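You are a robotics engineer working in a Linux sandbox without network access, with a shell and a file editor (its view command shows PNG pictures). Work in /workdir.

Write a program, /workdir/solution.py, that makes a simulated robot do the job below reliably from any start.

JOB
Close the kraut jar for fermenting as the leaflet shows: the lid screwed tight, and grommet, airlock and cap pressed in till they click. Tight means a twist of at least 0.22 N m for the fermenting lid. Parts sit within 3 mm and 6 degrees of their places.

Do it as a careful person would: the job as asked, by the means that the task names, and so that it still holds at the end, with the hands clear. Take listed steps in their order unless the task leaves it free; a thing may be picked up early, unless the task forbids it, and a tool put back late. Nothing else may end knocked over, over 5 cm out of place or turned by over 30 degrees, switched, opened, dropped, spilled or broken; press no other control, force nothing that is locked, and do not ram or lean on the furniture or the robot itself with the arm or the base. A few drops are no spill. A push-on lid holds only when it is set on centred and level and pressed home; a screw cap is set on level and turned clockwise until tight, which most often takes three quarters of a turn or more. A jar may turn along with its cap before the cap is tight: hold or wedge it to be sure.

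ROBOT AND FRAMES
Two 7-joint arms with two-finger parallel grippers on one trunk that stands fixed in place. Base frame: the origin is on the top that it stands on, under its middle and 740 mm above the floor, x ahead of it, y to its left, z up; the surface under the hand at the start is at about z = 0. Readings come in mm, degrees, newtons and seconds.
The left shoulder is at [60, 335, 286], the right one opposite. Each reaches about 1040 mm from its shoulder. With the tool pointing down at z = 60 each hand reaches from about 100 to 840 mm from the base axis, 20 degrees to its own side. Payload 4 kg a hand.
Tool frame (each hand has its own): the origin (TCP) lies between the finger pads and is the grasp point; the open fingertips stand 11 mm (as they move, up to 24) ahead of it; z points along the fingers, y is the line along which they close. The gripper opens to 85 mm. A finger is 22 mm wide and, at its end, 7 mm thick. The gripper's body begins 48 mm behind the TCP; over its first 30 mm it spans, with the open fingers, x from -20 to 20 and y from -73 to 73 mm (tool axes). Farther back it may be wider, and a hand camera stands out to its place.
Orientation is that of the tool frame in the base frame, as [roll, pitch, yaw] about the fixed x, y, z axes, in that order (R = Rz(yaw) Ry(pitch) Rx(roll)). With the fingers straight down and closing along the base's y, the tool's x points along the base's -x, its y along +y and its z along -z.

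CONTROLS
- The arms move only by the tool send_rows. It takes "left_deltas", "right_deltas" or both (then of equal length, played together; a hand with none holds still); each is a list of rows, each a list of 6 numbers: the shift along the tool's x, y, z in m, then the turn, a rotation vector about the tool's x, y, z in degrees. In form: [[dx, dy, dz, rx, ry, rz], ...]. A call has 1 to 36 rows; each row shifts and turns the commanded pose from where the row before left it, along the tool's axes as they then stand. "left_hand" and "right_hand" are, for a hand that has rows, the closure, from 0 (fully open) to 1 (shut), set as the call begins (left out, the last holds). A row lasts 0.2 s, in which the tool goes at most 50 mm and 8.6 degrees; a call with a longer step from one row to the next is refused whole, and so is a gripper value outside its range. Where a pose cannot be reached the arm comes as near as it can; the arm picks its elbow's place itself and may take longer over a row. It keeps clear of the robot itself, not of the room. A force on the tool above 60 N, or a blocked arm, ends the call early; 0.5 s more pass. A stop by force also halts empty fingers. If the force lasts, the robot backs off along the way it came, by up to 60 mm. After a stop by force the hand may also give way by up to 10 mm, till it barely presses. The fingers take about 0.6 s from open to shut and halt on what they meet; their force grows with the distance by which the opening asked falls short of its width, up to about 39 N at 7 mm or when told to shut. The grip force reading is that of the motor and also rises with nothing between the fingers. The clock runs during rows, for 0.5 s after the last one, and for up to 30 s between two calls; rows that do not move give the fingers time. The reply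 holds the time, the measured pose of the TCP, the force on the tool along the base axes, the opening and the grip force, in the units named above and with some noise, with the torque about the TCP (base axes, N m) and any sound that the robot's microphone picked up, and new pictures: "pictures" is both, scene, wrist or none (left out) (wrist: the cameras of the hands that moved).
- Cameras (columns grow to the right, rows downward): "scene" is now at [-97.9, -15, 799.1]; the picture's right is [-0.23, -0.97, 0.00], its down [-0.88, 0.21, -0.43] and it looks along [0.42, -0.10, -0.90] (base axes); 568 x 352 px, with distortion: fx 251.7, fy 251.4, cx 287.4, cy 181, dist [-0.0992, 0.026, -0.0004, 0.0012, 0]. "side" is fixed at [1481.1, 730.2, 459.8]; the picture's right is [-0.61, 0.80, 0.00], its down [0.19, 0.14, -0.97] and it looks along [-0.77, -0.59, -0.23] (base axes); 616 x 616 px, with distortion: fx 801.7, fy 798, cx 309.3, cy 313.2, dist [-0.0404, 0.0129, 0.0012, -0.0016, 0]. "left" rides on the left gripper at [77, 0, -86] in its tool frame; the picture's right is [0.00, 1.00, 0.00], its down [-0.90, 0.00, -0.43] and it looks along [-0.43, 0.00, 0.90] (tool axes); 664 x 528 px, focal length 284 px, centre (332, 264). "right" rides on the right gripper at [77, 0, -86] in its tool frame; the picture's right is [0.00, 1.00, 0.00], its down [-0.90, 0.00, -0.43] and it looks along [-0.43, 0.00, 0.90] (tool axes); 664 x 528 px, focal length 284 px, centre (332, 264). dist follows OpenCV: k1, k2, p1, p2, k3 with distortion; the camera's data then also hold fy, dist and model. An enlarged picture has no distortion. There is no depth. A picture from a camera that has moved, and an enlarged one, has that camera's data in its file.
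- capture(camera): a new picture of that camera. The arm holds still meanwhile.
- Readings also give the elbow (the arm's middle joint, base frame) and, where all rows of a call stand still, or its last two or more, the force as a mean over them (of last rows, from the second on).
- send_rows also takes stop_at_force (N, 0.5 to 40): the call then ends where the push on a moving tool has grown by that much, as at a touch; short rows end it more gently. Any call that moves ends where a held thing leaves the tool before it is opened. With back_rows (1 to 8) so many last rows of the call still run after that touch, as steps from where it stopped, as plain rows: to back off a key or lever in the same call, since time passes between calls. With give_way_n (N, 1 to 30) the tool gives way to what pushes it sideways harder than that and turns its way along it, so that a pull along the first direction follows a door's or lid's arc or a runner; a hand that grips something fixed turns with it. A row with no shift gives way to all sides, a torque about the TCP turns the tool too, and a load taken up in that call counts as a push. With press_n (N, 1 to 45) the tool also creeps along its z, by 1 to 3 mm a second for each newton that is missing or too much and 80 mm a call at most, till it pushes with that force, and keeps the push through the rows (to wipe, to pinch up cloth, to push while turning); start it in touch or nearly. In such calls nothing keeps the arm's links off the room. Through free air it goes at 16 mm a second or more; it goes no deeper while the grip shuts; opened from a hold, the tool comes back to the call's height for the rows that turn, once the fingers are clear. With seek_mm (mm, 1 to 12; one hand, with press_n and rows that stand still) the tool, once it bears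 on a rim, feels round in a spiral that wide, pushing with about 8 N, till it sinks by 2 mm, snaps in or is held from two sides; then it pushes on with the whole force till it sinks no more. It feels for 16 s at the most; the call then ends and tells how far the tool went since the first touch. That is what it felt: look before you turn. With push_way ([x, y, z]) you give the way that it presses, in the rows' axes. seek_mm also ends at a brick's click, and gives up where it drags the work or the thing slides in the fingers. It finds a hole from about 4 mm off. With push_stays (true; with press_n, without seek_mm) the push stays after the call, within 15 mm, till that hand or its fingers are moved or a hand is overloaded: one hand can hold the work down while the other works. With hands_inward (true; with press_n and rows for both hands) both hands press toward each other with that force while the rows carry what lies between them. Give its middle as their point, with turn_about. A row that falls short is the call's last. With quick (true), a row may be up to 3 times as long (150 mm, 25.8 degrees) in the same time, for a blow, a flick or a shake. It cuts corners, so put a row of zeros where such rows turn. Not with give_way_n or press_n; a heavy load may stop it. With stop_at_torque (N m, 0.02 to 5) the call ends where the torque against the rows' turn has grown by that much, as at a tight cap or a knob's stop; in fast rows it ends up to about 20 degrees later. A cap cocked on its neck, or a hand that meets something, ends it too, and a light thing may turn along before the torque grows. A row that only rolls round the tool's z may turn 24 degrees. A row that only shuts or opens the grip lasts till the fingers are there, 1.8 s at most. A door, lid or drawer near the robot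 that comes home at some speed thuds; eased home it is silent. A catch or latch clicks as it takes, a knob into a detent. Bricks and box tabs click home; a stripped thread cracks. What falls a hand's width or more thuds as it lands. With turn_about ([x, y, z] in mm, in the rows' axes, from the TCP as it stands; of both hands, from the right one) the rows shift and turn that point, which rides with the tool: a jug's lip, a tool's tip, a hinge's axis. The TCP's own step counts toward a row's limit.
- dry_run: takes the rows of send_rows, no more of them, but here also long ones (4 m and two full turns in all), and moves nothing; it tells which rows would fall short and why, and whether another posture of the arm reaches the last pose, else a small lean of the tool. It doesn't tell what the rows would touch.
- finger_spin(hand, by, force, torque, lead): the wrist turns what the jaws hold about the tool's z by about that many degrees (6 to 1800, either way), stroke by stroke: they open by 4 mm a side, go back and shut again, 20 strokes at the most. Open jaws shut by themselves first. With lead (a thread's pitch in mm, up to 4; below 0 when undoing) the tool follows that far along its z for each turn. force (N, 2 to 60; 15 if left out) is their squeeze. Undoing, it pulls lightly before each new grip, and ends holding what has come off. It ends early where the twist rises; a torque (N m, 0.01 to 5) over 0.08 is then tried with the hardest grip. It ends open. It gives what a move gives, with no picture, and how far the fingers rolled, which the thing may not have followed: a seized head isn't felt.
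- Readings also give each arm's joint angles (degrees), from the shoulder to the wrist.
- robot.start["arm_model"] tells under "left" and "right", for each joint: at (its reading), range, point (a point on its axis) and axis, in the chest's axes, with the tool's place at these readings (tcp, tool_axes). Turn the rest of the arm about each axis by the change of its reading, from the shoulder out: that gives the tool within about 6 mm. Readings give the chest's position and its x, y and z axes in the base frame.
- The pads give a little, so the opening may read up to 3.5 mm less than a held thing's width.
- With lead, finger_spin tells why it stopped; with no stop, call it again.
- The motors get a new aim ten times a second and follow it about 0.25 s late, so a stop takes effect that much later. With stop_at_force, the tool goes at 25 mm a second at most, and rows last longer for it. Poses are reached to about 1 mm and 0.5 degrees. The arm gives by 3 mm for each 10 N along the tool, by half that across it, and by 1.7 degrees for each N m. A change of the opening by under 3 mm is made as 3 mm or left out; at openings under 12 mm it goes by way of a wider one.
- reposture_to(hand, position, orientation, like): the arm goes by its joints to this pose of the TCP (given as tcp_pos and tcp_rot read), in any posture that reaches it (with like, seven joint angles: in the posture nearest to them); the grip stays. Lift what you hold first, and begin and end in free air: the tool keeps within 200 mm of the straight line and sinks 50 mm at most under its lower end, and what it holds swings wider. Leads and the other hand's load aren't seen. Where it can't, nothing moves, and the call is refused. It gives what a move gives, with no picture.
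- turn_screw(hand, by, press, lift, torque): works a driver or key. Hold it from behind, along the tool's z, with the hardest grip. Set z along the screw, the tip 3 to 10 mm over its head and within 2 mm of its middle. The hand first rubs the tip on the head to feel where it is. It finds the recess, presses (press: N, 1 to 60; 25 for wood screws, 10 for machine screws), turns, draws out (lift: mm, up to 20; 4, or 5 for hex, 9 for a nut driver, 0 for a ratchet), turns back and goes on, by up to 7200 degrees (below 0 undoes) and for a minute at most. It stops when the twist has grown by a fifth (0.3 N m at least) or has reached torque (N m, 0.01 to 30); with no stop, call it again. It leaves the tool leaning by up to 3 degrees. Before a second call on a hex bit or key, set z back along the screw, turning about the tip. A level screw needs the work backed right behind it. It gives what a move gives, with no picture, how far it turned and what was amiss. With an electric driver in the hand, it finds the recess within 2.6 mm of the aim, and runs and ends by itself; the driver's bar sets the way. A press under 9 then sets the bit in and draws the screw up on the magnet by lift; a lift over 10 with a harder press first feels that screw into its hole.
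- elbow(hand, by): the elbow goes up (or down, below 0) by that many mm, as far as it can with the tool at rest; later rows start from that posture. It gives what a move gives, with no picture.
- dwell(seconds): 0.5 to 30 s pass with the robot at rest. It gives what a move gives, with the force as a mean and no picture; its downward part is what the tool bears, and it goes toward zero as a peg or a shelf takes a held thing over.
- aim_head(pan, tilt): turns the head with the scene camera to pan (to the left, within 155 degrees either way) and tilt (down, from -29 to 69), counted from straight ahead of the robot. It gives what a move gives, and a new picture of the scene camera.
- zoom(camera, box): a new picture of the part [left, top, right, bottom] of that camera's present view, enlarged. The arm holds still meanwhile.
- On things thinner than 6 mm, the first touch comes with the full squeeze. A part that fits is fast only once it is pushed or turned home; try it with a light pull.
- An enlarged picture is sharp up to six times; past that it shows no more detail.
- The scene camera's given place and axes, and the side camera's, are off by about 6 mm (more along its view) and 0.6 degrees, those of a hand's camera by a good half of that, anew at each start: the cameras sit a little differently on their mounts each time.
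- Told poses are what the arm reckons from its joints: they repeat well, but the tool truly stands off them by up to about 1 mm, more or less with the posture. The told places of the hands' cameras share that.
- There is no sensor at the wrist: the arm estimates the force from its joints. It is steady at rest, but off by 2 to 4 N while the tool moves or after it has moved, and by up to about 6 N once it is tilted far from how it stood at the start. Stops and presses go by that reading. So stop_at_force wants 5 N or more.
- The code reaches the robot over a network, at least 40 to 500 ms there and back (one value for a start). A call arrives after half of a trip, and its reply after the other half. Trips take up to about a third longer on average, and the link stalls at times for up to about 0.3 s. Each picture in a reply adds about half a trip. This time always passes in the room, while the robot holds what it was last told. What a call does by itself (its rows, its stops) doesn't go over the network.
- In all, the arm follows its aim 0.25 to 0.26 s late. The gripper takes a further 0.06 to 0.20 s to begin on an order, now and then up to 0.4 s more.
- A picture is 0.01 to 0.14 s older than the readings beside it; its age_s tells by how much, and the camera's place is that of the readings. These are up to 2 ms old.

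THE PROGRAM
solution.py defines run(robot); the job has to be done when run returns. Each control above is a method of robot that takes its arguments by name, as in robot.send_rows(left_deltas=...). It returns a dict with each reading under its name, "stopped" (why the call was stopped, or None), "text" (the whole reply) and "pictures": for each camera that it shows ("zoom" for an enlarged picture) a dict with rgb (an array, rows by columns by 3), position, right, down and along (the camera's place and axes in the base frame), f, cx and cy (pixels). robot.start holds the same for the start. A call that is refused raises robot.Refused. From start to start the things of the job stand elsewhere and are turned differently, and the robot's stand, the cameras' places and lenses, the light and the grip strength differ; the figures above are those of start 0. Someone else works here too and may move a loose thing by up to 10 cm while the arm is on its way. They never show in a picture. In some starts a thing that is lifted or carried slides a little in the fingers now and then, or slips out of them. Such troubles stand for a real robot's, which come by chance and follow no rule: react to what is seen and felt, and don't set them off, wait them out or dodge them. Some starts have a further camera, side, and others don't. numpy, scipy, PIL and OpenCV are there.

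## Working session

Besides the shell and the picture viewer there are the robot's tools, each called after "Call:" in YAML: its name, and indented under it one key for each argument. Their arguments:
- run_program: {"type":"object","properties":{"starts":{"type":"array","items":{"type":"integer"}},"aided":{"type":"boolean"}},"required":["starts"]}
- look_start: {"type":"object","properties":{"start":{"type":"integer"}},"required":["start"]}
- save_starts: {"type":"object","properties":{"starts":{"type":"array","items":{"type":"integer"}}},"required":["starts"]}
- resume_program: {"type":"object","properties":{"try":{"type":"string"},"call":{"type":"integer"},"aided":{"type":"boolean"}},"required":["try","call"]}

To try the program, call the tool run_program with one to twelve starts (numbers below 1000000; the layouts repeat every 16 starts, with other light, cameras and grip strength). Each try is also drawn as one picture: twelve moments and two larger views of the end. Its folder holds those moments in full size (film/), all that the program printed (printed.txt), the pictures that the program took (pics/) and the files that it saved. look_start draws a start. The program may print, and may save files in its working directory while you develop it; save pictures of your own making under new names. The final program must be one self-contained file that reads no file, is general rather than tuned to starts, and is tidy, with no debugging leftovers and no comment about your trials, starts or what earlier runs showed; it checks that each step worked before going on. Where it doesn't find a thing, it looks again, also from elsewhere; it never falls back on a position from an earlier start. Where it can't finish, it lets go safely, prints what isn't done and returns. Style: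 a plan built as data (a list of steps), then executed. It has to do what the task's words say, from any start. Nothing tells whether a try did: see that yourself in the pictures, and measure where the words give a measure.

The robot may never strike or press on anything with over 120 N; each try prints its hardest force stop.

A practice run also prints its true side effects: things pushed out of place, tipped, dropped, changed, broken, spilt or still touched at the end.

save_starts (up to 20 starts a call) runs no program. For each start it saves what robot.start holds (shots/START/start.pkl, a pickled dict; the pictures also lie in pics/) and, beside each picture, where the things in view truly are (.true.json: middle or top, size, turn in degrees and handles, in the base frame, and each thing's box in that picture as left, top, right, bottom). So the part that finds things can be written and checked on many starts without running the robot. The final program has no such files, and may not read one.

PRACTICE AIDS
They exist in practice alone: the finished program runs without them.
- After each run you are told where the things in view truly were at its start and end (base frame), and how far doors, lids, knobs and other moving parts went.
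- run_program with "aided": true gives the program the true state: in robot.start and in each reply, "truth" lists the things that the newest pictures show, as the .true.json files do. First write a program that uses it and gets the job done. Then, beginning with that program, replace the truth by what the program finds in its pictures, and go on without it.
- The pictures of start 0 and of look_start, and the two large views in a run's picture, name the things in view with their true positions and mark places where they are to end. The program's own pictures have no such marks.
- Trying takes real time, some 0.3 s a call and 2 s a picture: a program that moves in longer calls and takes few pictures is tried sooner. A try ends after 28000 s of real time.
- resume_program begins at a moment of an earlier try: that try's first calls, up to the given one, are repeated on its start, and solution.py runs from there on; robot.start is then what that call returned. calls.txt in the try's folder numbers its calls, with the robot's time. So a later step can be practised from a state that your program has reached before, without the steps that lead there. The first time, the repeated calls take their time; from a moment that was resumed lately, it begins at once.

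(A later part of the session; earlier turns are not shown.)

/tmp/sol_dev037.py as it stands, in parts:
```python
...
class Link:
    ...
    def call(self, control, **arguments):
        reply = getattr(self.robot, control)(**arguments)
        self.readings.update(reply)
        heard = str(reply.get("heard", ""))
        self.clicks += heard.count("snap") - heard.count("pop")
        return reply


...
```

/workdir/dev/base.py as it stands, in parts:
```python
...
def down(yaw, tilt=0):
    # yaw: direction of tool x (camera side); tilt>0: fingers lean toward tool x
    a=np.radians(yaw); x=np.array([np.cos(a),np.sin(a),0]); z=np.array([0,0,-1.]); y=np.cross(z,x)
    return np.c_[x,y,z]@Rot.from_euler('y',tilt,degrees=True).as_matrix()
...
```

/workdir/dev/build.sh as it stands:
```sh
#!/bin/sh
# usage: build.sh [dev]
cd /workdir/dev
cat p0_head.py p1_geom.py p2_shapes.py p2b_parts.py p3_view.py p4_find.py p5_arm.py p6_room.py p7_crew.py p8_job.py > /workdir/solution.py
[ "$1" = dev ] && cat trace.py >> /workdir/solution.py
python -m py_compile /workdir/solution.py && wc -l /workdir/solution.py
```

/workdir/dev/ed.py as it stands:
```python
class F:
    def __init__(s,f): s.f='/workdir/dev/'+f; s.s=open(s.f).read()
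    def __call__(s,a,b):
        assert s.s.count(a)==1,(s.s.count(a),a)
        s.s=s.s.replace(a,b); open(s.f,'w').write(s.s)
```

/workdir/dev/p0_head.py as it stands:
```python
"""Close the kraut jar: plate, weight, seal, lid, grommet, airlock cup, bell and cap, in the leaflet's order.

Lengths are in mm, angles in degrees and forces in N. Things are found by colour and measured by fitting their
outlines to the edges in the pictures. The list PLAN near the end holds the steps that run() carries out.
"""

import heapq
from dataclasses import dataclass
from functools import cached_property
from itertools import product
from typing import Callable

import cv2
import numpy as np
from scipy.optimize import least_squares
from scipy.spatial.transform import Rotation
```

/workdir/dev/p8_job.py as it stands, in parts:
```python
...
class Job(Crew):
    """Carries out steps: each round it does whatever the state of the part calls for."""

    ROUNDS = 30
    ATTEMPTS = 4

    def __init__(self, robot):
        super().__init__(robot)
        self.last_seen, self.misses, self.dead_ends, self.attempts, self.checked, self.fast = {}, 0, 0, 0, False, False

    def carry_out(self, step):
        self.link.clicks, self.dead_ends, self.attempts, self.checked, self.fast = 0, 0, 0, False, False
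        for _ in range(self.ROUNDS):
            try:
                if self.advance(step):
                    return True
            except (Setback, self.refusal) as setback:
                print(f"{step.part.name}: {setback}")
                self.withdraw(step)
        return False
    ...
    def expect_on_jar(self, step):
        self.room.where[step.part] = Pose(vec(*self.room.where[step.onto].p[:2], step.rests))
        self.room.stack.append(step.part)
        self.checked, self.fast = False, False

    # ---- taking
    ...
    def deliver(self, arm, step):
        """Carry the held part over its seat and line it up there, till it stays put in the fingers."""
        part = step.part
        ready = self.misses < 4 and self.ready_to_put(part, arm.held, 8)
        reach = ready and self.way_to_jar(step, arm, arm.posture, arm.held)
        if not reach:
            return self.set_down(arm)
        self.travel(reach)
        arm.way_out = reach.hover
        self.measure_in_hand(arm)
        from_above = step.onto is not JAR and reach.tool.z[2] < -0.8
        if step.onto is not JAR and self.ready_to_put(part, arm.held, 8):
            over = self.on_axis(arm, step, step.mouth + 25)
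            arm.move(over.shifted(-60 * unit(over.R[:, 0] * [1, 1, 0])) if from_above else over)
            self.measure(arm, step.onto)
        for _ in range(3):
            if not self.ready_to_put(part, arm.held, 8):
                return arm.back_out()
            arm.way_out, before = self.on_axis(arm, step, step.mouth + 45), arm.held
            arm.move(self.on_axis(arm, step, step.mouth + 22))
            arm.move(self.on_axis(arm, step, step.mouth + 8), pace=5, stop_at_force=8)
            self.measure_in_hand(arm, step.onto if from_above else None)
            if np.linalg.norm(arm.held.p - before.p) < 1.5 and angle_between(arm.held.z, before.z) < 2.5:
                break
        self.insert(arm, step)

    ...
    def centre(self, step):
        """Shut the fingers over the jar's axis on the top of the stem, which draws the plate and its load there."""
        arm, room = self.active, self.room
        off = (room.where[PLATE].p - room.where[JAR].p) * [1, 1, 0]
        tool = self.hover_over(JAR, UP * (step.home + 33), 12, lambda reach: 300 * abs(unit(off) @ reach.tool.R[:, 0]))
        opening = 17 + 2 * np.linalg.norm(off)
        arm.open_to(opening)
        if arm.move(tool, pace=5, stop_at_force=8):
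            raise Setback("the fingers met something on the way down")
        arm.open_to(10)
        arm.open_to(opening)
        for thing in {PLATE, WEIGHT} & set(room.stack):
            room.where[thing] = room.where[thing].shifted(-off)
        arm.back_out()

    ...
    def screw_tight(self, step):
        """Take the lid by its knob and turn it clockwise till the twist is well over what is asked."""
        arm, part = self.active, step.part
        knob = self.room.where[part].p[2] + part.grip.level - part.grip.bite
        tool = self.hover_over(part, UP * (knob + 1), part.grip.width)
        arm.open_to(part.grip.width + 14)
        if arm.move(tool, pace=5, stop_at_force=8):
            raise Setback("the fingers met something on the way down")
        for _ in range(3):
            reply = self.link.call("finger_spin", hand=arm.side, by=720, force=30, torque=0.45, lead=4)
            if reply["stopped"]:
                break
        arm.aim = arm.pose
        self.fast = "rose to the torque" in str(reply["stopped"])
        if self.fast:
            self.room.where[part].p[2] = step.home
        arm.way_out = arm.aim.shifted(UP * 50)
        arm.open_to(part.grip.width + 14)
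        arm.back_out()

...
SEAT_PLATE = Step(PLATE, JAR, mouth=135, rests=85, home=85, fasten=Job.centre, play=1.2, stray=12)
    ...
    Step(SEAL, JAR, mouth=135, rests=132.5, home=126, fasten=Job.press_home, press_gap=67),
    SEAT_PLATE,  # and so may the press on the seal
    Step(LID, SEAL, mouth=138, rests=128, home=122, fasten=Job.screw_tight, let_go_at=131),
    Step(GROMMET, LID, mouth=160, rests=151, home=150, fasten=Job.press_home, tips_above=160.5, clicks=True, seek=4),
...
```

```bash
cd /workdir/dev; python3 - <<'E'
from ed import F
r=F('p8_job.py')
r('''        """Take the lid by its knob and turn it clockwise till the twist is well over what is asked."""
''','''        """Take the lid by its knob and turn it clockwise till the twist is well over what is asked.
        If it binds short of the thread's end, it is turned harder, which draws the seal down."""
''')
r('''        for _ in range(3):
            reply = self.link.call("finger_spin", hand=arm.side, by=720, force=30, torque=0.45, lead=4)
            if reply["stopped"]:
                break
        arm.aim = arm.pose
        self.fast = "rose to the torque" in str(reply["stopped"])
''','''        for torque in (0.45, 0.6, 0.6, 0.6, 0.75, 0.75):
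            reply = self.link.call("finger_spin", hand=arm.side, by=720, force=30, torque=torque, lead=self.PITCH)
            self.screwed += self.PITCH * reply["fingers rolled"] / 360
            self.fast = "rose to the torque" in str(reply["stopped"])
            if not self.fast or self.screwed > step.rests - step.home - 1:
                break
        arm.aim = arm.pose
''')
r('''    ATTEMPTS = 4

    def __init__(self, robot):
        super().__init__(robot)
        self.last_seen, self.misses, self.dead_ends, self.attempts, self.checked, self.fast = {}, 0, 0, 0, False, False
''','''    ATTEMPTS = 4
    PITCH = 4.0  # of the jar's thread

    def __init__(self, robot):
        super().__init__(robot)
        self.last_seen, self.misses, self.dead_ends, self.attempts = {}, 0, 0, 0
        self.checked, self.fast, self.screwed = False, False, 0.0
''')
r('''        self.room.stack.append(step.part)
        self.checked, self.fast = False, False
''','''        self.room.stack.append(step.part)
        self.checked, self.fast, self.screwed = False, False, 0.0
''')
r("UP * (step.home + 33), 12,","UP * (step.home + 35.5), 12,")
r("    SEAT_PLATE,  # and so may the press on the seal\n","    replace(SEAT_PLATE, play=2.0),  # and so may the press on the seal\n")
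r=F('p0_head.py')
r("from dataclasses import dataclass","from dataclasses import dataclass, replace")
E
./build.sh dev; cat p1_geom.py p2_shapes.py p3_view.py
```

```text
1973 /workdir/solution.py
# ----------------------------------------------------------------------------- geometry

UP = np.array([0.0, 0.0, 1.0])


def vec(*values):
    return np.array(values, float)


def unit(v):
    return v / max(np.linalg.norm(v), 1e-12)


def heading(degrees):
    return vec(np.cos(np.radians(degrees)), np.sin(np.radians(degrees)), 0)


def bearing(v):
    return float(np.degrees(np.arctan2(v[1], v[0])))


def wrap(degrees):
    return (degrees + 180) % 360 - 180


def angle_between(a, b):
    return float(np.degrees(np.arccos(np.clip(unit(a) @ unit(b), -1, 1))))


def turn(rotation_vector):
    """Rotation matrix of a rotation vector in degrees."""
    return cv2.Rodrigues(np.radians(np.asarray(rotation_vector, float)))[0]


def turn_onto(a, b):
    """The smallest rotation that takes the direction a to the direction b."""
    axis = np.cross(a, b)
    if np.linalg.norm(axis) < 1e-9:
        axis = np.cross(a, vec(0.6, 0.8, 0.01))
    return turn(unit(axis) * angle_between(a, b))


def roll_pitch_yaw(R):
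    yaw = bearing(R[:, 0])
    rest = turn(-UP * yaw) @ R
    return [bearing((rest[1, 1], -rest[1, 2])), bearing((rest[0, 0], -rest[2, 0])), yaw]


class Pose:
    """A rigid placement: origin p (mm) and axes R."""

    def __init__(self, p=(0, 0, 0), R=np.eye(3)):
        self.p, self.R = np.array(p, float), np.array(R, float)

    def __matmul__(self, other):
        return Pose(self.p + self.R @ other.p, self.R @ other.R)

    @property
    def z(self):
        return self.R[:, 2]

    def inverse(self):
        return Pose(-self.R.T @ self.p, self.R.T)

    def carry(self, points):
        return np.asarray(points) @ self.R.T + self.p

    def local(self, points):
        return (np.asarray(points) - self.p) @ self.R

    def shifted(self, by):
        return Pose(self.p + by, self.R)

    def nudged(self, step, about=(0, 0, 0)):
        """Shifted by step[:3] and turned by step[3:] (degrees) about one of its own points."""
        R = turn(step[3:]) @ self.R
        return Pose(self.carry(about) + step[:3] - R @ np.asarray(about, float), R)

    def step_to(self, other):
        return np.r_[other.p - self.p, Rotation.from_matrix(other.R @ self.R.T).as_rotvec(degrees=True)]


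def hand_axes(yaw, lean=0.0):
    """Tool axes with the fingers down, the camera toward yaw and the wrist leaning over to the camera's side."""
    x = heading(yaw)
    return turn(np.cross(UP, x) * lean) @ np.c_[x, np.cross(-UP, x), -UP]


# ----------------------------------------------------------------------------- shapes

def ring(radius, z, count=None, centre=(0, 0)):
    """Points and tangents of a level circle."""
    a = np.linspace(0, 2 * np.pi, count or int(np.clip(radius * 4, 24, 110)), endpoint=False)
    points = np.c_[centre[0] + radius * np.cos(a), centre[1] + radius * np.sin(a), np.full(len(a), float(z))]
    return points, np.c_[-np.sin(a), np.cos(a), 0 * a]


def line(a, b, spacing=2.0):
    """Points and tangents of a straight edge."""
    a, b = np.asarray(a, float), np.asarray(b, float)
    count = max(2, int(np.linalg.norm(b - a) / spacing))
    return a + (np.arange(count)[:, None] + 0.5) / count * (b - a), np.tile(unit(b - a), (count, 1))


def loop(corners, spacing=2.0):
    return [line(a, b, spacing) for a, b in zip(corners, np.roll(corners, -1, 0))]


def joined(curves):
    return np.vstack([c[0] for c in curves]), np.vstack([c[1] for c in curves])


class Shape:
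    """A solid with its edges, faces and points spread over its skin, in its own frame, standing on z = 0."""

    edges = faces = skin = None
    radius = height = 0.0

    def contours(self, eye):
        return []

    @property
    def middle(self):
        return vec(0, 0, self.height / 2)

    def hides(self, points, eye):
        """Which points lie behind the solid as seen from the eye."""
        return np.zeros(len(points), bool)

    def outline(self, eye):
        """The edge points, with their tangents, that the eye can see."""
        points, tangents = joined(self.edges + self.contours(eye))
        seen = ~self.hides(points, eye)
        return points[seen], tangents[seen]


class Round(Shape):
    """A turned part. Its profile lists (radius, z) round the section; a third value marks a soft edge."""

    GRID = 5

    def __init__(self, *profile):
        self.profile = np.array([p[:2] for p in profile], float)
        self.radius, self.height = self.profile.max(0)
        self.belly = UP * self.profile[self.profile[:, 0] == self.radius, 1].mean()
        self.edges = [ring(p[0], p[1]) for p in profile if p[0] > 0 and len(p) == 2]
        section = np.zeros((int(self.height * self.GRID) + 9, int(self.radius * self.GRID) + 9), np.uint8)
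        corners = self.profile * self.GRID + [0, 4]
        cv2.fillPoly(section, [np.round(corners).astype(np.int32)], 1)
        self.section = cv2.erode(section, np.ones((3, 3), np.uint8)) > 0
        rings = np.array([ring(r, z, 28)[0] for r, z in self.profile])
        onward = np.roll(rings, -1, 0)
        self.faces = np.stack([rings, np.roll(rings, -1, 1), np.roll(onward, -1, 1), onward], 2).reshape(-1, 4, 3)
        spacing = 1.5 + self.radius / 8
        along = np.vstack([side[0] for side in loop(np.c_[self.profile, 0 * self.profile[:, 0]], spacing)])
        self.skin = np.vstack([ring(r, z, 1 + int(5 * r / spacing))[0] for r, z, _ in along if r > 0])

    def resting(self, place, tilt=0.0, yaw=0.0):
        """Its pose on the table, with the middle over a place and the axis tipped over toward yaw."""
        R = turn(np.cross(UP, heading(yaw)) * tilt)
        lowest = (self.profile @ vec(-np.sin(np.radians(tilt)), R[2, 2])).min()
        return Pose(vec(*(place[:2] - (R @ self.middle)[:2]), -lowest), R)

    def hides(self, points, eye):
        way = eye - points
        way /= np.linalg.norm(way, axis=1, keepdims=True)
        probes = points[:, None] + way[:, None] * np.arange(0.9, np.hypot(2 * self.radius, self.height), 1.4)[:, None]
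        rows = np.clip(np.round(probes[..., 2] * self.GRID).astype(int) + 4, 0, self.section.shape[0] - 1)
        columns = np.round(np.hypot(probes[..., 0], probes[..., 1]) * self.GRID).astype(int)
        return self.section[rows, np.minimum(columns, self.section.shape[1] - 1)].any(1)

    def contours(self, eye):
        curves = []
        for (r, z), (r_next, z_next) in zip(self.profile, np.roll(self.profile, -1, 0)):
            if r == r_next and z_next - z > 4 and 0 < r < np.hypot(*eye[:2]):
                spread = np.degrees(np.arccos(r / np.hypot(*eye[:2])))
                for side in (-spread, spread):
                    foot = r * heading(bearing(eye) + side)
                    curves.append(line(foot + UP * z, foot + UP * z_next, 1.5))
        return curves


class Prism(Shape):
    """A convex plan drawn up to a height, with further edges on or above it."""

    def __init__(self, plan, height, extra=(), foot=True):
        low, high = np.c_[plan, np.zeros(len(plan))], np.c_[plan, np.full(len(plan), float(height))]
        self.radius, self.height = np.linalg.norm(plan, axis=1).max(), height
        self.edges = loop(high) + (loop(low) if foot else []) + list(extra)
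        self.faces = [high] + list(np.stack([low, np.roll(low, -1, 0), np.roll(high, -1, 0), high], 1))
        self.skin = np.vstack([np.vstack([side[0] for side in loop(high * [k, k, 1], 8.0)]) for k in (0.3, 0.6, 0.9)])
        self.normals = np.cross(np.roll(low, -1, 0) - low, UP)[:, :2]
        self.normals /= np.linalg.norm(self.normals, axis=1, keepdims=True)
        self.offsets = (self.normals * plan).sum(1)

    def resting(self, place, tilt=0.0, yaw=0.0):
        return Pose(vec(*place[:2], 0), turn(UP * yaw))

    def hides(self, points, eye):
        normals = np.vstack([np.c_[self.normals, 0 * self.offsets], UP, -UP])
        outside = points @ normals.T - (np.r_[self.offsets, self.height, 0] - 0.3)
        rate = (eye - points) @ normals.T + 1e-9
        leave = np.where(rate > 0, -outside / rate, 1).min(1)
        return np.where(rate < 0, -outside / rate, 0).max(1) < leave


class Board(Shape):
    """A leaning sheet: its lower edge lies along x, and it leans back toward y."""

    def __init__(self, width, depth, height):
        self.radius, self.depth, self.height = width / 2, depth, height
        self.faces = [vec(self.radius, depth, height) * [[-1, 0, 0], [1, 0, 0], [1, 1, 1], [-1, 1, 1]]]
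        self.edges = loop(self.faces[0], 8.0)


def square(half, corner=0.0):
    """The plan of a square, its corners rounded by that radius."""
    if not corner:
        return half * np.array([[1.0, 1], [-1, 1], [-1, -1], [1, -1]])
    return np.array([((half - corner) * 2 ** 0.5 * heading(quarter + 45) + corner * heading(quarter + a))[:2]
                     for quarter in range(0, 360, 90) for a in np.linspace(0, 90, 6)])
# ----------------------------------------------------------------------------- pictures

TABLE_RGB = vec(165, 135, 100)


class Mount:
    """How a camera truly sits, against the place that is told for it, and how it renders the table."""

    def __init__(self):
        self.error = np.zeros(6)
        self.table_rgb = None

    def correct(self, told):
        return told @ Pose(self.error[:3], turn(self.error[3:]))


class View:
    """One picture, free of distortion, with its camera and the fingers that stand in its way."""

    def __init__(self, picture, mount, tool=None, gap=None):
        self.f, self.centre = picture["f"], vec(picture["cx"], picture["cy"])
        self.rgb = np.ascontiguousarray(picture["rgb"])
        if picture.get("dist") is not None:
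            lens = np.array([[self.f, 0, self.centre[0]], [0, picture.get("fy", self.f), self.centre[1]], [0, 0, 1]])
            plain = lens.copy()
            plain[1, 1] = self.f
            self.rgb = cv2.undistort(self.rgb, lens, np.array(picture["dist"], float), None, plain)
        u, _, vt = np.linalg.svd(np.c_[picture["right"], picture["down"], picture["along"]])
        self.told = Pose(picture["position"], u @ vt)
        self.mount, self.tool, self.gap = mount, tool, gap
        self.size = np.array(self.rgb.shape[1::-1])
        self.smooth = cv2.GaussianBlur(np.sqrt(self.rgb.astype(np.float32) / 255), (0, 0), 0.8)
        self.table_rgb = mount.table_rgb = self.table_colour()

    def table_colour(self):
        """The table's colour just ahead of the robot; a narrow view keeps what its camera saw last."""
        places = np.mgrid[100:700:12, -200:200:12, 0:1].reshape(3, -1).T
        places = places[self.shows(places)]
        last = self.mount.table_rgb
        if len(places) < 60 or (last is not None and self.f > self.size[0]):
            return TABLE_RGB if last is None else last
        colours = self.sample(self.project(places)[None], self.rgb)[0] + 1.0
        if last is not None:
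            ratios = np.log(colours / last)
            colours = colours[(np.ptp(ratios, axis=1) < 0.2) & (np.abs(ratios[:, 1]) < 0.5)]
        return np.median(colours, 0) if len(colours) >= 40 else last

    @cached_property
    def hsv(self):
        """Hue (-60 to 300), saturation and brightness, balanced so that the table has brightness 1."""
        balanced = self.smooth ** 2 * (255 * TABLE_RGB / self.table_rgb / TABLE_RGB[0]).astype(np.float32)
        hsv = cv2.cvtColor(balanced, cv2.COLOR_RGB2HSV)
        hsv[..., 0] = (hsv[..., 0] + 60) % 360 - 60
        return hsv

    def coloured(self, colour):
        low, high = np.array(colour, float).T
        return cv2.inRange(self.hsv, low, high) > 0

    @property
    def camera(self):
        return self.mount.correct(self.told)

    def project(self, points, camera=None):
        local = (camera or self.camera).local(points)
        return local[..., :2] / np.maximum(local[..., 2:], 1.0) * self.f + self.centre - 0.5

    def on_level(self, pixels, z):
        """Where the rays through these pixels meet the height z."""
        camera, pixels = self.camera, np.asarray(pixels, float)
        rays = np.concatenate([(pixels + 0.5 - self.centre) / self.f, np.ones(pixels.shape[:-1] + (1,))], -1)
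        rays = rays @ camera.R.T
        return camera.p + rays * (z - camera.p[2]) / np.minimum(rays[..., 2:], -1e-3)

    def scale(self, point):
        """Pixels per mm at a point."""
        return self.f / max(self.camera.local(point)[2], 1.0)

    def shows(self, points, border=2):
        pixels = self.project(points)
        inside = ((pixels > border) & (pixels < self.size - 1 - border)).all(-1)
        if self.tool is None:
            return inside
        return inside & ~behind_fingers(self.tool.local(points), self.tool.local(self.camera.p), self.gap)

    def sample(self, pixels, image=None):
        pixels = np.asarray(pixels, np.float32)
        flat = pixels.reshape(-1, pixels.shape[-2], 2)
        image = self.smooth if image is None else image
        values = cv2.remap(image, flat[..., 0], flat[..., 1], cv2.INTER_LINEAR, borderMode=cv2.BORDER_REPLICATE)
        return values.reshape(pixels.shape[:-1] + image.shape[2:])

    def cover(self, shape, pose):
        """The mask of the pixels that a thing covers."""
        mask = np.zeros(self.rgb.shape[:2], np.uint8)
        camera = pose.inverse() @ self.camera
        faces = shape.faces
        for face in self.project(faces, camera) if isinstance(faces, np.ndarray) else [self.project(f, camera) for f in faces]:
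            cv2.fillConvexPoly(mask, np.round(np.clip(face, -4000, 4000) * 8).astype(np.int32), 1, shift=3)
        return mask > 0


def tip_reach(gap):
    """How far the fingertips stand ahead of the TCP at an opening."""
    return np.sqrt(57.5 ** 2 - (gap / 2 - 5) ** 2) - 32.6


def finger_boxes(gap):
    """Pad, backing, knuckle, links and body of both fingers as (low, high) corners in the tool frame."""
    y, tip = gap / 2, tip_reach(gap)
    one = np.array([[(-11, y, tip - 38), (11, y + 7, tip)],
                    [(-7.5, y + 7, tip - 43), (7.5, y + 14, tip - 6)],
                    [(-14, y - 1, tip - 56), (14, y + 31, tip - 38)],
                    [(-20, min(y, 0.6 * y + 4), -60), (20, 61 + 0.28 * y, tip - 56)],
                    [(-20, 0, -100), (20, 61 + 0.28 * y, -56)]])
    other = one.copy()
    other[:, :, 1] = -one[:, ::-1, 1]
    return np.concatenate([one, other])


def behind_fingers(points, eye, gap):
    """Which points (tool frame) the gripper hides from its own camera."""
    boxes = finger_boxes(gap) + vec(-0.8, 0.8)[:, None]
    way = (points - eye)[..., None, None, :] + 1e-9
    crossings = (boxes - eye) / way
    enter, leave = crossings.min(-2).max(-1), crossings.max(-2).min(-1)
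    return ((enter < leave) & (enter < 1) & (leave > 0)).any(-1)


# ----------------------------------------------------------------------------- fitting shapes to edges

EDGE_FLOOR = 0.006


def in_sight(view, points, screens):
    """Which points are in the picture and not behind the fingers or one of the screens: (shape, pose) pairs."""
    seen = view.shows(points)
    for shape, pose in screens:
        seen &= ~shape.hides(pose.local(points), pose.local(view.camera.p))
    return seen


def visible_edges(view, shape, pose, screens=()):
    """A thing's edge points in view: in its own frame, in the picture, and their normals there."""
    points, tangents = shape.outline(pose.local(view.camera.p))
    placed = pose.carry(points)
    seen = in_sight(view, placed, screens)
    pixels = view.project(placed[seen])
    along = view.project(pose.carry(points + 0.1 * tangents)[seen]) - pixels
    along /= np.linalg.norm(along, axis=1, keepdims=True) + 1e-12
    return points[seen], pixels, along[:, ::-1] * [1, -1]


def edge_profiles(view, pixels, normals, reach):
    """How sharply the colour changes at whole-pixel steps along each normal."""
    steps = np.arange(-reach - 1, reach + 2)
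    across = pixels[:, None] + normals[:, None] * steps[:, None]
    along = normals[:, None, ::-1] * [1, -1]
    colours = sum(view.sample(across + along * side) for side in (-1.5, 0, 1.5)) / 3
    change = (colours[:, 2:] - colours[:, :-2]) / 2
    grey = change.mean(-1, keepdims=True)
    return np.sqrt(grey[..., 0] ** 2 + 3 * ((change - grey) ** 2).sum(-1))


def nearest_edges(view, pixels, normals, reach):
    """For each point, the offset along its normal to the likeliest edge, and how clear that edge is."""
    reach = int(np.ceil(reach)) + 1
    strength = edge_profiles(view, pixels, normals, reach)
    before, middle, after = strength[:, :-2], strength[:, 1:-1], strength[:, 2:]
    steps = np.arange(1 - reach, reach)
    clear = np.where((middle > before) & (middle >= after), middle ** 2 / (middle ** 2 + EDGE_FLOOR ** 2), 0)
    best = (clear * np.sqrt(middle) * np.exp(-(steps / reach) ** 2 * 2)).argmax(1)
    rows = np.arange(len(pixels))
    a, b, c = before[rows, best], middle[rows, best], after[rows, best]
    return steps[best] + np.clip((a - c) / (2 * np.minimum(a - 2 * b + c, -1e-9)), -0.5, 0.5), clear[rows, best]


def fit_edges(sights, place, spread, reaches, screens=()):
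    """Least squares on edges; gives the poses and the unknowns. sights: (view, shape) pairs; place(x) gives the
    shapes' poses; spread: how far each unknown is expected from zero; reaches: search widths in mm, round by round."""
    spread = np.array(spread, float)
    x = np.zeros(len(spread))
    for reach in reaches:
        found = []
        for (view, shape), pose in zip(sights, place(x)):
            points, pixels, normals = visible_edges(view, shape, pose, screens)
            width = max(2.0, reach * view.scale(pose.carry(shape.middle)))
            offsets, clear = nearest_edges(view, pixels, normals, width) if len(points) else (np.zeros(0),) * 2
            found.append((points, normals, pixels + normals * offsets[:, None], clear, np.full(len(points), width)))

        def misses(values):
            return np.concatenate([((view.project(pose.carry(f[0])) - f[2]) * f[1]).sum(1)
                                   for (view, _), pose, f in zip(sights, place(values), found)])

        clear, width = (np.concatenate([f[i] for f in found]) for i in (3, 4))
        miss = misses(x)
        slopes = np.array([(misses(x + 0.01 * axis) - miss) / 0.01 for axis in np.eye(len(x))]).T
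        step = np.zeros(len(x))
        for softness in (1.0, 0.6, 0.4, 0.3):
            weights = clear / (1 + ((miss + slopes @ step) / (softness * width)) ** 2) ** 2 / (0.5 * width) ** 2
            step = -np.linalg.solve(slopes.T @ (slopes * weights[:, None]) + np.diag(spread ** -2),
                                    slopes.T @ (weights * miss) + x / spread ** 2)
        x = x + step
    return place(x), x


def edge_support(view, shape, pose, screens=()):
    """The share of a thing's visible edges that the picture bears out."""
    points, pixels, normals = visible_edges(view, shape, pose, screens)
    if len(points) < 20:
        return 0.0
    width = max(1.2, 0.4 * view.scale(pose.carry(shape.middle)))
    offsets, clear = nearest_edges(view, pixels, normals, 2 * width)
    return float(np.mean(clear * (np.abs(offsets) < width)))


def edge_votes(view, shape, pose, shifts, spacing, screens):
    """How much edge the outline meets under each of these shifts."""
    points, _, normals = visible_edges(view, shape, pose, screens)
    if len(points) < 20:
        return np.zeros(len(shifts))
    every = 1 + len(points) // 250
    points, normals = points[::every], normals[::every]
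    width = max(1.0, spacing * view.scale(pose.carry(shape.middle)))
    soft = view.smooth if width < 1.3 else cv2.GaussianBlur(view.smooth, (0, 0), 0.6 * width)
    moved = view.project(pose.carry(points) + shifts[:, None])
    change = (view.sample(moved + normals * width, soft) - view.sample(moved - normals * width, soft)) / 2
    grey = change.mean(-1, keepdims=True)
    strength = np.sqrt(grey[..., 0] ** 2 + 3 * ((change - grey) ** 2).sum(-1))
    return (strength / (strength + 4 * EDGE_FLOOR)).mean(1)


def slide_to_edges(views, shape, pose, ways, reach, screens=()):
    """The pose, shifted along two directions by up to reach mm, whose outline meets the most edges."""
    scale = max(view.scale(pose.carry(shape.middle)) for view in views)
    ticks = np.linspace(-reach, reach, int(np.clip(reach * scale, 5, 14)) * 2 + 1)
    shifts = np.stack(np.meshgrid(ticks, ticks), -1).reshape(-1, 2) @ np.array(ways)
    votes = sum(edge_votes(view, shape, pose, shifts, ticks[1] - ticks[0], screens) for view in views)
    return pose.shifted(shifts[votes.argmax()]) if votes.any() else pose


LEVEL = (vec(1, 0, 0), vec(0, 1, 0))
FINE = (2.5, 1.5, 1.0, 0.6, 0.4, 0.4)


def fit_pose(views, shape, pose, spread, reaches=FINE, screens=()):
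    """Refine a pose; spread gives the play in x, y, z (mm) and about them (degrees), 0 where it is fixed."""
    free = np.flatnonzero(spread)

    def place(x):
        step = np.zeros(6)
        step[free] = x
        return [pose.nudged(step, shape.middle)] * len(views)

    return fit_edges([(view, shape) for view in views], place, np.array(spread)[free], reaches, screens)[0][0]
```

Call:
run_program:
  starts: [136,142,143,144,145,146,147,148,149,150,151,152]

```text
start 136: the program ran to its end; ended at 734 s after 348 calls; force stops 0; side effects: none; picture: runs/058_start136/film.png
truly, at the start (base frame, mm): stemmed press plate middle [463.0, 46.0, 20.0], turned -153.0 degrees; stoneware weight middle [512.0, -49.0, 13.0], turned 139.0 degrees; lip seal middle [656.0, 103.0, 6.0], turned -82.0 degrees; airlock bell middle [483.0, -127.0, 16.0], turned -52.0 degrees; fermenting lid middle [738.0, -147.0, 19.0], turned 36.0 degrees; rubber grommet middle [227.0, 30.0, 10.0], turned -104.0 degrees; airlock cup middle [400.0, 151.0, 19.0], turned -99.0 degrees; airlock cap middle [125.0, -40.0, 7.0], turned 16.0 degrees; square kraut jar middle [388.0, -60.0, 68.0], turned 180.0 degrees; fermenting jar leaflet middle [630.0, -360.0, 133.0], turned 179.0 degrees; airlock block middle [228.0, -110.0, 12.0], turned 180.0 degrees
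truly, at the end (base frame, mm): stemmed press plate middle [388.0, -61.0, 105.0], turned -152.0 degrees; stoneware weight middle [388.0, -61.0, 102.0], turned 121.0 degrees; lip seal middle [388.0, -61.0, 132.0], turned -111.0 degrees; airlock bell middle [389.0, -61.0, 201.0], turned -30.0 degrees; fermenting lid middle [388.0, -60.0, 141.0], turned -118.0 degrees; rubber grommet middle [388.0, -60.0, 160.0], turned -135.0 degrees; airlock cup middle [388.0, -60.0, 185.0], turned -173.0 degrees; airlock cap middle [388.0, -60.0, 217.0], turned 53.0 degrees; square kraut jar middle [388.0, -60.0, 68.0], turned -179.0 degrees; airlock block middle [228.0, -110.0, 12.0], turned 180.0 degrees
cap: it stands on a rim
the jar is closed
calls 349 robot t 733.5 cpu 54 heard [(215, 'snap'), (263, 'snap'), (339, 'snap')]

start 142: the program ran to its end; ended at 740 s after 355 calls; force stops 0; side effects: none; picture: runs/058_start142/film.png
truly, at the start (base frame, mm): stemmed press plate middle [620.0, -36.0, 20.0], turned 2.0 degrees; stoneware weight middle [304.0, 61.0, 13.0], turned 65.0 degrees; lip seal middle [565.0, 182.0, 6.0], turned 5.0 degrees; airlock bell middle [198.0, -37.0, 16.0], turned 165.0 degrees; fermenting lid middle [787.0, -192.0, 19.0], turned 149.0 degrees; rubber grommet middle [367.0, -142.0, 10.0], turned -101.0 degrees; airlock cup middle [458.0, 74.0, 19.0], turned 142.0 degrees; airlock cap middle [91.0, -73.0, 7.0], turned 170.0 degrees; square kraut jar middle [388.0, -60.0, 68.0], turned 180.0 degrees; fermenting jar leaflet middle [550.0, -376.0, 133.0], turned -180.0 degrees; airlock block middle [228.0, -110.0, 12.0], turned 180.0 degrees
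truly, at the end (base frame, mm): stemmed press plate middle [390.0, -60.0, 105.0], turned 15.0 degrees; stoneware weight middle [390.0, -61.0, 102.0], turned -60.0 degrees; lip seal middle [388.0, -61.0, 132.0], turned -23.0 degrees; airlock bell middle [388.0, -61.0, 201.0], turned -165.0 degrees; fermenting lid middle [388.0, -60.0, 141.0], turned -9.0 degrees; rubber grommet middle [388.0, -60.0, 160.0], turned -75.0 degrees; airlock cup middle [388.0, -60.0, 185.0], turned 153.0 degrees; airlock cap middle [388.0, -60.0, 217.0], turned -120.0 degrees; fermenting jar leaflet middle [550.0, -376.0, 133.0], turned -180.0 degrees; square kraut jar middle [388.0, -60.0, 68.0], turned -179.0 degrees; airlock block middle [228.0, -110.0, 12.0], turned 180.0 degrees
the jar is closed
calls 356 robot t 739.5 cpu 61 heard [(224, 'snap'), (280, 'snap'), (346, 'snap')]

start 143: the program ran to its end; ended at 814 s after 381 calls; force stops 0; side effects: none; picture: runs/058_start143/film.png
truly, at the start (base frame, mm): stemmed press plate middle [274.0, 81.0, 20.0], turned -86.0 degrees; stoneware weight middle [460.0, 66.0, 13.0], turned 168.0 degrees; lip seal middle [568.0, -48.0, 6.0], turned -157.0 degrees; airlock bell middle [344.0, 27.0, 16.0], turned -165.0 degrees; fermenting lid middle [639.0, 99.0, 19.0], turned -28.0 degrees; rubber grommet middle [279.0, -287.0, 10.0], turned 126.0 degrees; airlock cup middle [182.0, 11.0, 19.0], turned 163.0 degrees; airlock cap middle [349.0, -214.0, 7.0], turned -102.0 degrees; square kraut jar middle [388.0, -60.0, 68.0], turned 180.0 degrees; airlock block middle [228.0, -110.0, 12.0], turned 180.0 degrees; fermenting jar leaflet middle [704.0, -371.0, 133.0], turned -178.0 degrees
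truly, at the end (base frame, mm): stemmed press plate middle [388.0, -59.0, 105.0], turned -118.0 degrees; stoneware weight middle [388.0, -59.0, 102.0], turned 143.0 degrees; lip seal middle [388.0, -60.0, 132.0], turned -142.0 degrees; airlock bell middle [389.0, -59.0, 201.0], turned 166.0 degrees; fermenting lid middle [388.0, -60.0, 141.0], turned 167.0 degrees; rubber grommet middle [388.0, -60.0, 160.0], turned 158.0 degrees; airlock cup middle [388.0, -60.0, 185.0], turned 165.0 degrees; airlock cap middle [388.0, -60.0, 217.0], turned -72.0 degrees; square kraut jar middle [388.0, -60.0, 68.0], turned -179.0 degrees; airlock block middle [228.0, -110.0, 12.0], turned 180.0 degrees
weight: the fingers shut to 0 mm and not on the weight
weight: it is no longer where it was
the jar is closed
calls 382 robot t 813.7 cpu 66 heard [(253, 'snap'), (305, 'snap'), (372, 'snap')]

start 144: the program ran to its end; ended at 782 s after 375 calls; force stops 0; side effects: none; picture: runs/058_start144/film.png
truly, at the start (base frame, mm): stemmed press plate middle [653.0, 164.0, 20.0], turned -170.0 degrees; stoneware weight middle [666.0, -51.0, 13.0], turned -132.0 degrees; lip seal middle [470.0, -209.0, 6.0], turned 5.0 degrees; airlock bell middle [284.0, -23.0, 16.0], turned -47.0 degrees; fermenting lid middle [547.0, -61.0, 19.0], turned 113.0 degrees; rubber grommet middle [29.0, -151.0, 10.0], turned -166.0 degrees; airlock cup middle [479.0, 106.0, 19.0], turned 65.0 degrees; airlock cap middle [180.0, 49.0, 7.0], turned -87.0 degrees; square kraut jar middle [388.0, -60.0, 68.0], turned 180.0 degrees; fermenting jar leaflet middle [576.0, -380.0, 133.0], turned 177.0 degrees; airlock block middle [228.0, -110.0, 12.0], turned 180.0 degrees
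truly, at the end (base frame, mm): stemmed press plate middle [386.0, -59.0, 105.0], turned 159.0 degrees; stoneware weight middle [387.0, -58.0, 102.0], turned -124.0 degrees; lip seal middle [388.0, -60.0, 132.0], turned 76.0 degrees; airlock bell middle [387.0, -59.0, 201.0], turned -18.0 degrees; fermenting lid middle [388.0, -60.0, 141.0], turned -61.0 degrees; rubber grommet middle [388.0, -60.0, 160.0], turned -92.0 degrees; airlock cup middle [388.0, -60.0, 185.0], turned -173.0 degrees; airlock cap middle [388.0, -60.0, 217.0], turned -118.0 degrees; square kraut jar middle [388.0, -60.0, 68.0], turned 179.0 degrees; fermenting jar leaflet middle [576.0, -380.0, 133.0], turned 177.0 degrees; airlock block middle [228.0, -110.0, 12.0], turned 180.0 degrees
cap: it stands on a rim
cap: it stands on a rim
the jar is closed
calls 376 robot t 782.1 cpu 63 heard [(218, 'snap'), (276, 'snap'), (366, 'snap')]

start 145: the program ran to its end; ended at 702 s after 353 calls; force stops 0; side effects: none; picture: runs/058_start145/film.png
truly, at the start (base frame, mm): stemmed press plate middle [340.0, 56.0, 20.0], turned -13.0 degrees; stoneware weight middle [661.0, -137.0, 13.0], turned -99.0 degrees; lip seal middle [500.0, -100.0, 6.0], turned -97.0 degrees; airlock bell middle [422.0, -159.0, 16.0], turned -86.0 degrees; fermenting lid middle [543.0, 99.0, 19.0], turned -13.0 degrees; rubber grommet middle [190.0, -6.0, 10.0], turned -88.0 degrees; airlock cup middle [256.0, -43.0, 19.0], turned -64.0 degrees; airlock cap middle [110.0, 119.0, 7.0], turned -154.0 degrees; square kraut jar middle [388.0, -60.0, 68.0], turned 180.0 degrees; airlock block middle [228.0, -110.0, 12.0], turned 180.0 degrees
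truly, at the end (base frame, mm): stemmed press plate middle [388.0, -59.0, 105.0], turned -44.0 degrees; stoneware weight middle [389.0, -59.0, 102.0], turned -68.0 degrees; lip seal middle [388.0, -60.0, 132.0], turned -98.0 degrees; airlock bell middle [388.0, -61.0, 201.0], turned -59.0 degrees; fermenting lid middle [388.0, -60.0, 141.0], turned 144.0 degrees; rubber grommet middle [388.0, -60.0, 160.0], turned -103.0 degrees; airlock cup middle [388.0, -60.0, 185.0], turned 139.0 degrees; airlock cap middle [388.0, -60.0, 217.0], turned 156.0 degrees; square kraut jar middle [388.0, -60.0, 68.0], turned 179.0 degrees; airlock block middle [228.0, -110.0, 12.0], turned 180.0 degrees
cap: it stands on a rim
cap: it stands on a rim
the jar is closed
calls 354 robot t 702.0 cpu 55 heard [(211, 'snap'), (257, 'snap'), (344, 'snap')]

start 146: the program ran to its end; ended at 828 s after 354 calls; force stops 0; side effects: none; picture: runs/058_start146/film.png
truly, at the start (base frame, mm): stemmed press plate middle [156.0, -2.0, 20.0], turned -41.0 degrees; stoneware weight middle [255.0, -212.0, 13.0], turned -164.0 degrees; lip seal middle [392.0, 104.0, 6.0], turned 79.0 degrees; airlock bell middle [363.0, -13.0, 16.0], turned 103.0 degrees; fermenting lid middle [167.0, 173.0, 19.0], turned -111.0 degrees; rubber grommet middle [614.0, -91.0, 10.0], turned 88.0 degrees; airlock cup middle [662.0, -370.0, 19.0], turned 147.0 degrees; airlock cap middle [516.0, -11.0, 7.0], turned -49.0 degrees; square kraut jar middle [404.0, -107.0, 68.0], turned -45.0 degrees; airlock block middle [553.0, -185.0, 12.0], turned -45.0 degrees; fermenting jar leaflet middle [447.0, 310.0, 133.0], turned -44.0 degrees
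truly, at the end (base frame, mm): stemmed press plate middle [404.0, -109.0, 105.0], turned -86.0 degrees; stoneware weight middle [404.0, -109.0, 102.0], turned -151.0 degrees; lip seal middle [404.0, -108.0, 132.0], turned 66.0 degrees; airlock bell middle [404.0, -108.0, 201.0], turned 75.0 degrees; fermenting lid middle [404.0, -108.0, 141.0], turned 17.0 degrees; rubber grommet middle [404.0, -108.0, 160.0], turned 87.0 degrees; airlock cup middle [404.0, -108.0, 185.0], turned 156.0 degrees; airlock cap middle [404.0, -108.0, 217.0], turned -46.0 degrees; fermenting jar leaflet middle [447.0, 310.0, 133.0], turned -44.0 degrees; square kraut jar middle [404.0, -108.0, 68.0], turned -45.0 degrees
the jar is closed
calls 355 robot t 827.6 cpu 56 heard [(229, 'snap'), (278, 'snap'), (345, 'snap')]

start 147: the program ran to its end; ended at 889 s after 413 calls; force stops 0; side effects: none; picture: runs/058_start147/film.png
truly, at the start (base frame, mm): stemmed press plate middle [224.0, 75.0, 20.0], turned -64.0 degrees; stoneware weight middle [133.0, -157.0, 13.0], turned -95.0 degrees; lip seal middle [411.0, 117.0, 6.0], turned -28.0 degrees; airlock bell middle [239.0, -255.0, 16.0], turned -85.0 degrees; fermenting lid middle [192.0, 248.0, 19.0], turned -20.0 degrees; rubber grommet middle [239.0, -115.0, 10.0], turned -17.0 degrees; airlock cup middle [492.0, -292.0, 19.0], turned 146.0 degrees; airlock cap middle [687.0, -162.0, 7.0], turned -137.0 degrees; square kraut jar middle [334.0, -37.0, 68.0], turned -45.0 degrees; airlock block middle [482.0, -115.0, 12.0], turned -45.0 degrees; fermenting jar leaflet middle [432.0, 339.0, 133.0], turned -46.0 degrees
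truly, at the end (base frame, mm): stemmed press plate middle [334.0, -35.0, 105.0], turned -94.0 degrees; stoneware weight middle [334.0, -35.0, 102.0], turned -82.0 degrees; lip seal middle [333.0, -37.0, 132.0], turned -41.0 degrees; airlock bell middle [333.0, -38.0, 201.0], turned -21.0 degrees; fermenting lid middle [334.0, -37.0, 141.0], turned 123.0 degrees; rubber grommet middle [334.0, -37.0, 160.0], turned 16.0 degrees; airlock cup middle [334.0, -37.0, 185.0], turned 156.0 degrees; airlock cap middle [334.0, -37.0, 217.0], turned -123.0 degrees; fermenting jar leaflet middle [432.0, 339.0, 133.0], turned -46.0 degrees; square kraut jar middle [334.0, -37.0, 68.0], turned -44.0 degrees
cup: it stands on a rim
cap: it stands on a rim
cap: it stands on a rim
cap: it stands on a rim
the jar is closed
calls 414 robot t 888.4 cpu 65 heard [(225, 'snap'), (295, 'snap'), (404, 'snap')]

start 148: the program ran to its end; ended at 963 s after 465 calls; force stops 0; side effects: none; picture: runs/058_start148/film.png
truly, at the start (base frame, mm): stemmed press plate middle [537.0, 110.0, 20.0], turned -8.0 degrees; stoneware weight middle [622.0, 31.0, 13.0], turned 27.0 degrees; lip seal middle [630.0, -179.0, 6.0], turned -48.0 degrees; airlock bell middle [426.0, 138.0, 16.0], turned 64.0 degrees; fermenting lid middle [802.0, -106.0, 19.0], turned 118.0 degrees; rubber grommet middle [320.0, -18.0, 10.0], turned 119.0 degrees; airlock cup middle [384.0, -180.0, 19.0], turned -20.0 degrees; airlock cap middle [151.0, -4.0, 7.0], turned 41.0 degrees; square kraut jar middle [438.0, -60.0, 68.0], turned 180.0 degrees; airlock block middle [278.0, -110.0, 12.0], turned 180.0 degrees; fermenting jar leaflet middle [660.0, -374.0, 133.0], turned -179.0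 degrees
truly, at the end (base frame, mm): stemmed press plate middle [439.0, -59.0, 105.0], turned 18.0 degrees; stoneware weight middle [439.0, -60.0, 102.0], turned 1.0 degrees; lip seal middle [438.0, -60.0, 132.0], turned -33.0 degrees; airlock bell middle [439.0, -59.0, 201.0], turned 47.0 degrees; fermenting lid middle [438.0, -60.0, 141.0], turned -58.0 degrees; rubber grommet middle [438.0, -60.0, 160.0], turned 103.0 degrees; airlock cup middle [438.0, -60.0, 185.0], turned 115.0 degrees; airlock cap middle [438.0, -60.0, 217.0], turned 66.0 degrees; airlock block middle [278.0, -110.0, 12.0], turned 180.0 degrees; square kraut jar middle [438.0, -60.0, 68.0], turned -180.0 degrees
the right arm was stopped (right hand): the arm was blocked (upper arm on something outside); the commanded pose is now the measured one
plate: the fingers shut to 0 mm and not on the plate
plate: it is no longer where it was
lid: the lid left the fingers
cup: the cup left the fingers
cap: the cap left the fingers
cap: it stands on a rim
cap: it stands on a rim
the jar is closed
calls 466 robot t 962.8 cpu 73 heard [(267, 'snap'), (288, 'thud'), (347, 'snap'), (456, 'snap')]

start 149: the program ran to its end; ended at 771 s after 374 calls; force stops 0; side effects: none; picture: runs/058_start149/film.png
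truly, at the start (base frame, mm): stemmed press plate middle [316.0, 97.0, 20.0], turned -103.0 degrees; stoneware weight middle [493.0, 101.0, 13.0], turned 75.0 degrees; lip seal middle [599.0, 67.0, 6.0], turned -40.0 degrees; airlock bell middle [412.0, 110.0, 16.0], turned 94.0 degrees; fermenting lid middle [450.0, -139.0, 19.0], turned 45.0 degrees; rubber grommet middle [180.0, -247.0, 10.0], turned -168.0 degrees; airlock cup middle [194.0, -179.0, 19.0], turned 163.0 degrees; airlock cap middle [151.0, -39.0, 7.0], turned -82.0 degrees; fermenting jar leaflet middle [641.0, -329.0, 133.0], turned 180.0 degrees; square kraut jar middle [438.0, -10.0, 68.0], turned 180.0 degrees; airlock block middle [263.0, -88.0, 12.0], turned 162.0 degrees
truly, at the end (base frame, mm): stemmed press plate middle [437.0, -9.0, 105.0], turned -146.0 degrees; stoneware weight middle [437.0, -10.0, 102.0], turned 77.0 degrees; lip seal middle [437.0, -10.0, 132.0], turned -54.0 degrees; airlock bell middle [438.0, -9.0, 201.0], turned 81.0 degrees; fermenting lid middle [438.0, -10.0, 141.0], turned -96.0 degrees; rubber grommet middle [438.0, -10.0, 160.0], turned -140.0 degrees; airlock cup middle [438.0, -10.0, 185.0], turned -88.0 degrees; airlock cap middle [438.0, -10.0, 217.0], turned -50.0 degrees; airlock block middle [263.0, -88.0, 12.0], turned 162.0 degrees
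cap: it stands on a rim
cap: it stands on a rim
the jar is closed
calls 375 robot t 770.5 cpu 62 heard [(221, 'snap'), (275, 'snap'), (365, 'snap')]

start 150: the program ran to its end; ended at 701 s after 336 calls; force stops 0; side effects: none; picture: runs/058_start150/film.png
truly, at the start (base frame, mm): stemmed press plate middle [438.0, -156.0, 20.0], turned -120.0 degrees; stoneware weight middle [564.0, 8.0, 13.0], turned 100.0 degrees; lip seal middle [428.0, 220.0, 6.0], turned -47.0 degrees; airlock bell middle [119.0, 7.0, 16.0], turned 105.0 degrees; fermenting lid middle [799.0, -47.0, 19.0], turned 119.0 degrees; rubber grommet middle [128.0, 123.0, 10.0], turned 111.0 degrees; airlock cup middle [203.0, -110.0, 19.0], turned -168.0 degrees; airlock cap middle [199.0, 14.0, 7.0], turned 103.0 degrees; square kraut jar middle [438.0, -10.0, 68.0], turned 180.0 degrees; airlock block middle [278.0, -60.0, 12.0], turned 180.0 degrees; fermenting jar leaflet middle [731.0, -267.0, 133.0], turned 170.0 degrees
truly, at the end (base frame, mm): stemmed press plate middle [438.0, -11.0, 105.0], turned -121.0 degrees; stoneware weight middle [437.0, -11.0, 102.0], turned 74.0 degrees; lip seal middle [437.0, -10.0, 132.0], turned -76.0 degrees; airlock bell middle [439.0, -11.0, 201.0], turned 74.0 degrees; fermenting lid middle [438.0, -10.0, 141.0], turned -38.0 degrees; rubber grommet middle [438.0, -10.0, 160.0], turned 69.0 degrees; airlock cup middle [438.0, -10.0, 185.0], turned -162.0 degrees; airlock cap middle [438.0, -10.0, 217.0], turned 43.0 degrees; airlock block middle [278.0, -60.0, 12.0], turned 180.0 degrees
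the jar is closed
calls 337 robot t 700.7 cpu 58 heard [(210, 'snap'), (259, 'snap'), (327, 'snap')]

start 151: the program ran to its end; ended at 695 s after 355 calls; force stops 0; side effects: none; picture: runs/058_start151/film.png
truly, at the start (base frame, mm): stemmed press plate middle [478.0, 188.0, 20.0], turned 165.0 degrees; stoneware weight middle [448.0, 100.0, 13.0], turned 160.0 degrees; lip seal middle [556.0, -165.0, 6.0], turned -84.0 degrees; airlock bell middle [412.0, -116.0, 16.0], turned -3.0 degrees; fermenting lid middle [698.0, -13.0, 19.0], turned 40.0 degrees; rubber grommet middle [360.0, -213.0, 10.0], turned 0.0 degrees; airlock cup middle [163.0, -17.0, 19.0], turned -70.0 degrees; airlock cap middle [353.0, 133.0, 7.0], turned -91.0 degrees; fermenting jar leaflet middle [627.0, -342.0, 133.0], turned -180.0 degrees; square kraut jar middle [438.0, -10.0, 68.0], turned 180.0 degrees; airlock block middle [278.0, -60.0, 12.0], turned 180.0 degrees
truly, at the end (base frame, mm): stemmed press plate middle [438.0, -10.0, 105.0], turned 151.0 degrees; stoneware weight middle [438.0, -10.0, 102.0], turned 134.0 degrees; lip seal middle [438.0, -10.0, 132.0], turned -56.0 degrees; airlock bell middle [439.0, -11.0, 201.0], turned 28.0 degrees; fermenting lid middle [438.0, -10.0, 141.0], turned -131.0 degrees; rubber grommet middle [438.0, -10.0, 160.0], turned 30.0 degrees; airlock cup middle [438.0, -10.0, 185.0], turned -165.0 degrees; airlock cap middle [438.0, -10.0, 217.0], turned -106.0 degrees; airlock block middle [278.0, -60.0, 12.0], turned 180.0 degrees
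cap: it stands on a rim
cap: it stands on a rim
the jar is closed
calls 356 robot t 695.0 cpu 57 heard [(211, 'snap'), (257, 'snap'), (346, 'snap')]

start 152: the program ran to its end; ended at 883 s after 373 calls; force stops 0; side effects: none; picture: runs/058_start152/film.png
truly, at the start (base frame, mm): stemmed press plate middle [463.0, 46.0, 20.0], turned -153.0 degrees; stoneware weight middle [512.0, -49.0, 13.0], turned 139.0 degrees; lip seal middle [656.0, 103.0, 6.0], turned -82.0 degrees; airlock bell middle [483.0, -127.0, 16.0], turned -52.0 degrees; fermenting lid middle [738.0, -147.0, 19.0], turned 36.0 degrees; rubber grommet middle [227.0, 30.0, 10.0], turned -104.0 degrees; airlock cup middle [400.0, 151.0, 19.0], turned -99.0 degrees; airlock cap middle [125.0, -40.0, 7.0], turned 16.0 degrees; square kraut jar middle [388.0, -60.0, 68.0], turned 180.0 degrees; airlock block middle [228.0, -110.0, 12.0], turned 180.0 degrees; fermenting jar leaflet middle [630.0, -360.0, 133.0], turned 179.0 degrees
truly, at the end (base frame, mm): stemmed press plate middle [388.0, -59.0, 105.0], turned -168.0 degrees; stoneware weight middle [388.0, -60.0, 102.0], turned 149.0 degrees; lip seal middle [388.0, -61.0, 132.0], turned -114.0 degrees; airlock bell middle [388.0, -60.0, 201.0], turned -30.0 degrees; fermenting lid middle [388.0, -61.0, 141.0], turned -122.0 degrees; rubber grommet middle [388.0, -61.0, 160.0], turned -135.0 degrees; airlock cup middle [388.0, -61.0, 185.0], turned -171.0 degrees; airlock cap middle [388.0, -61.0, 217.0], turned 46.0 degrees; square kraut jar middle [388.0, -61.0, 68.0], turned -180.0 degrees; airlock block middle [228.0, -110.0, 12.0], turned 180.0 degrees
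plate: the fingers shut to 0 mm and not on the plate
plate: it is no longer where it was
the jar is closed
calls 374 robot t 883.1 cpu 56 heard [(250, 'snap'), (297, 'snap'), (364, 'snap')]
```

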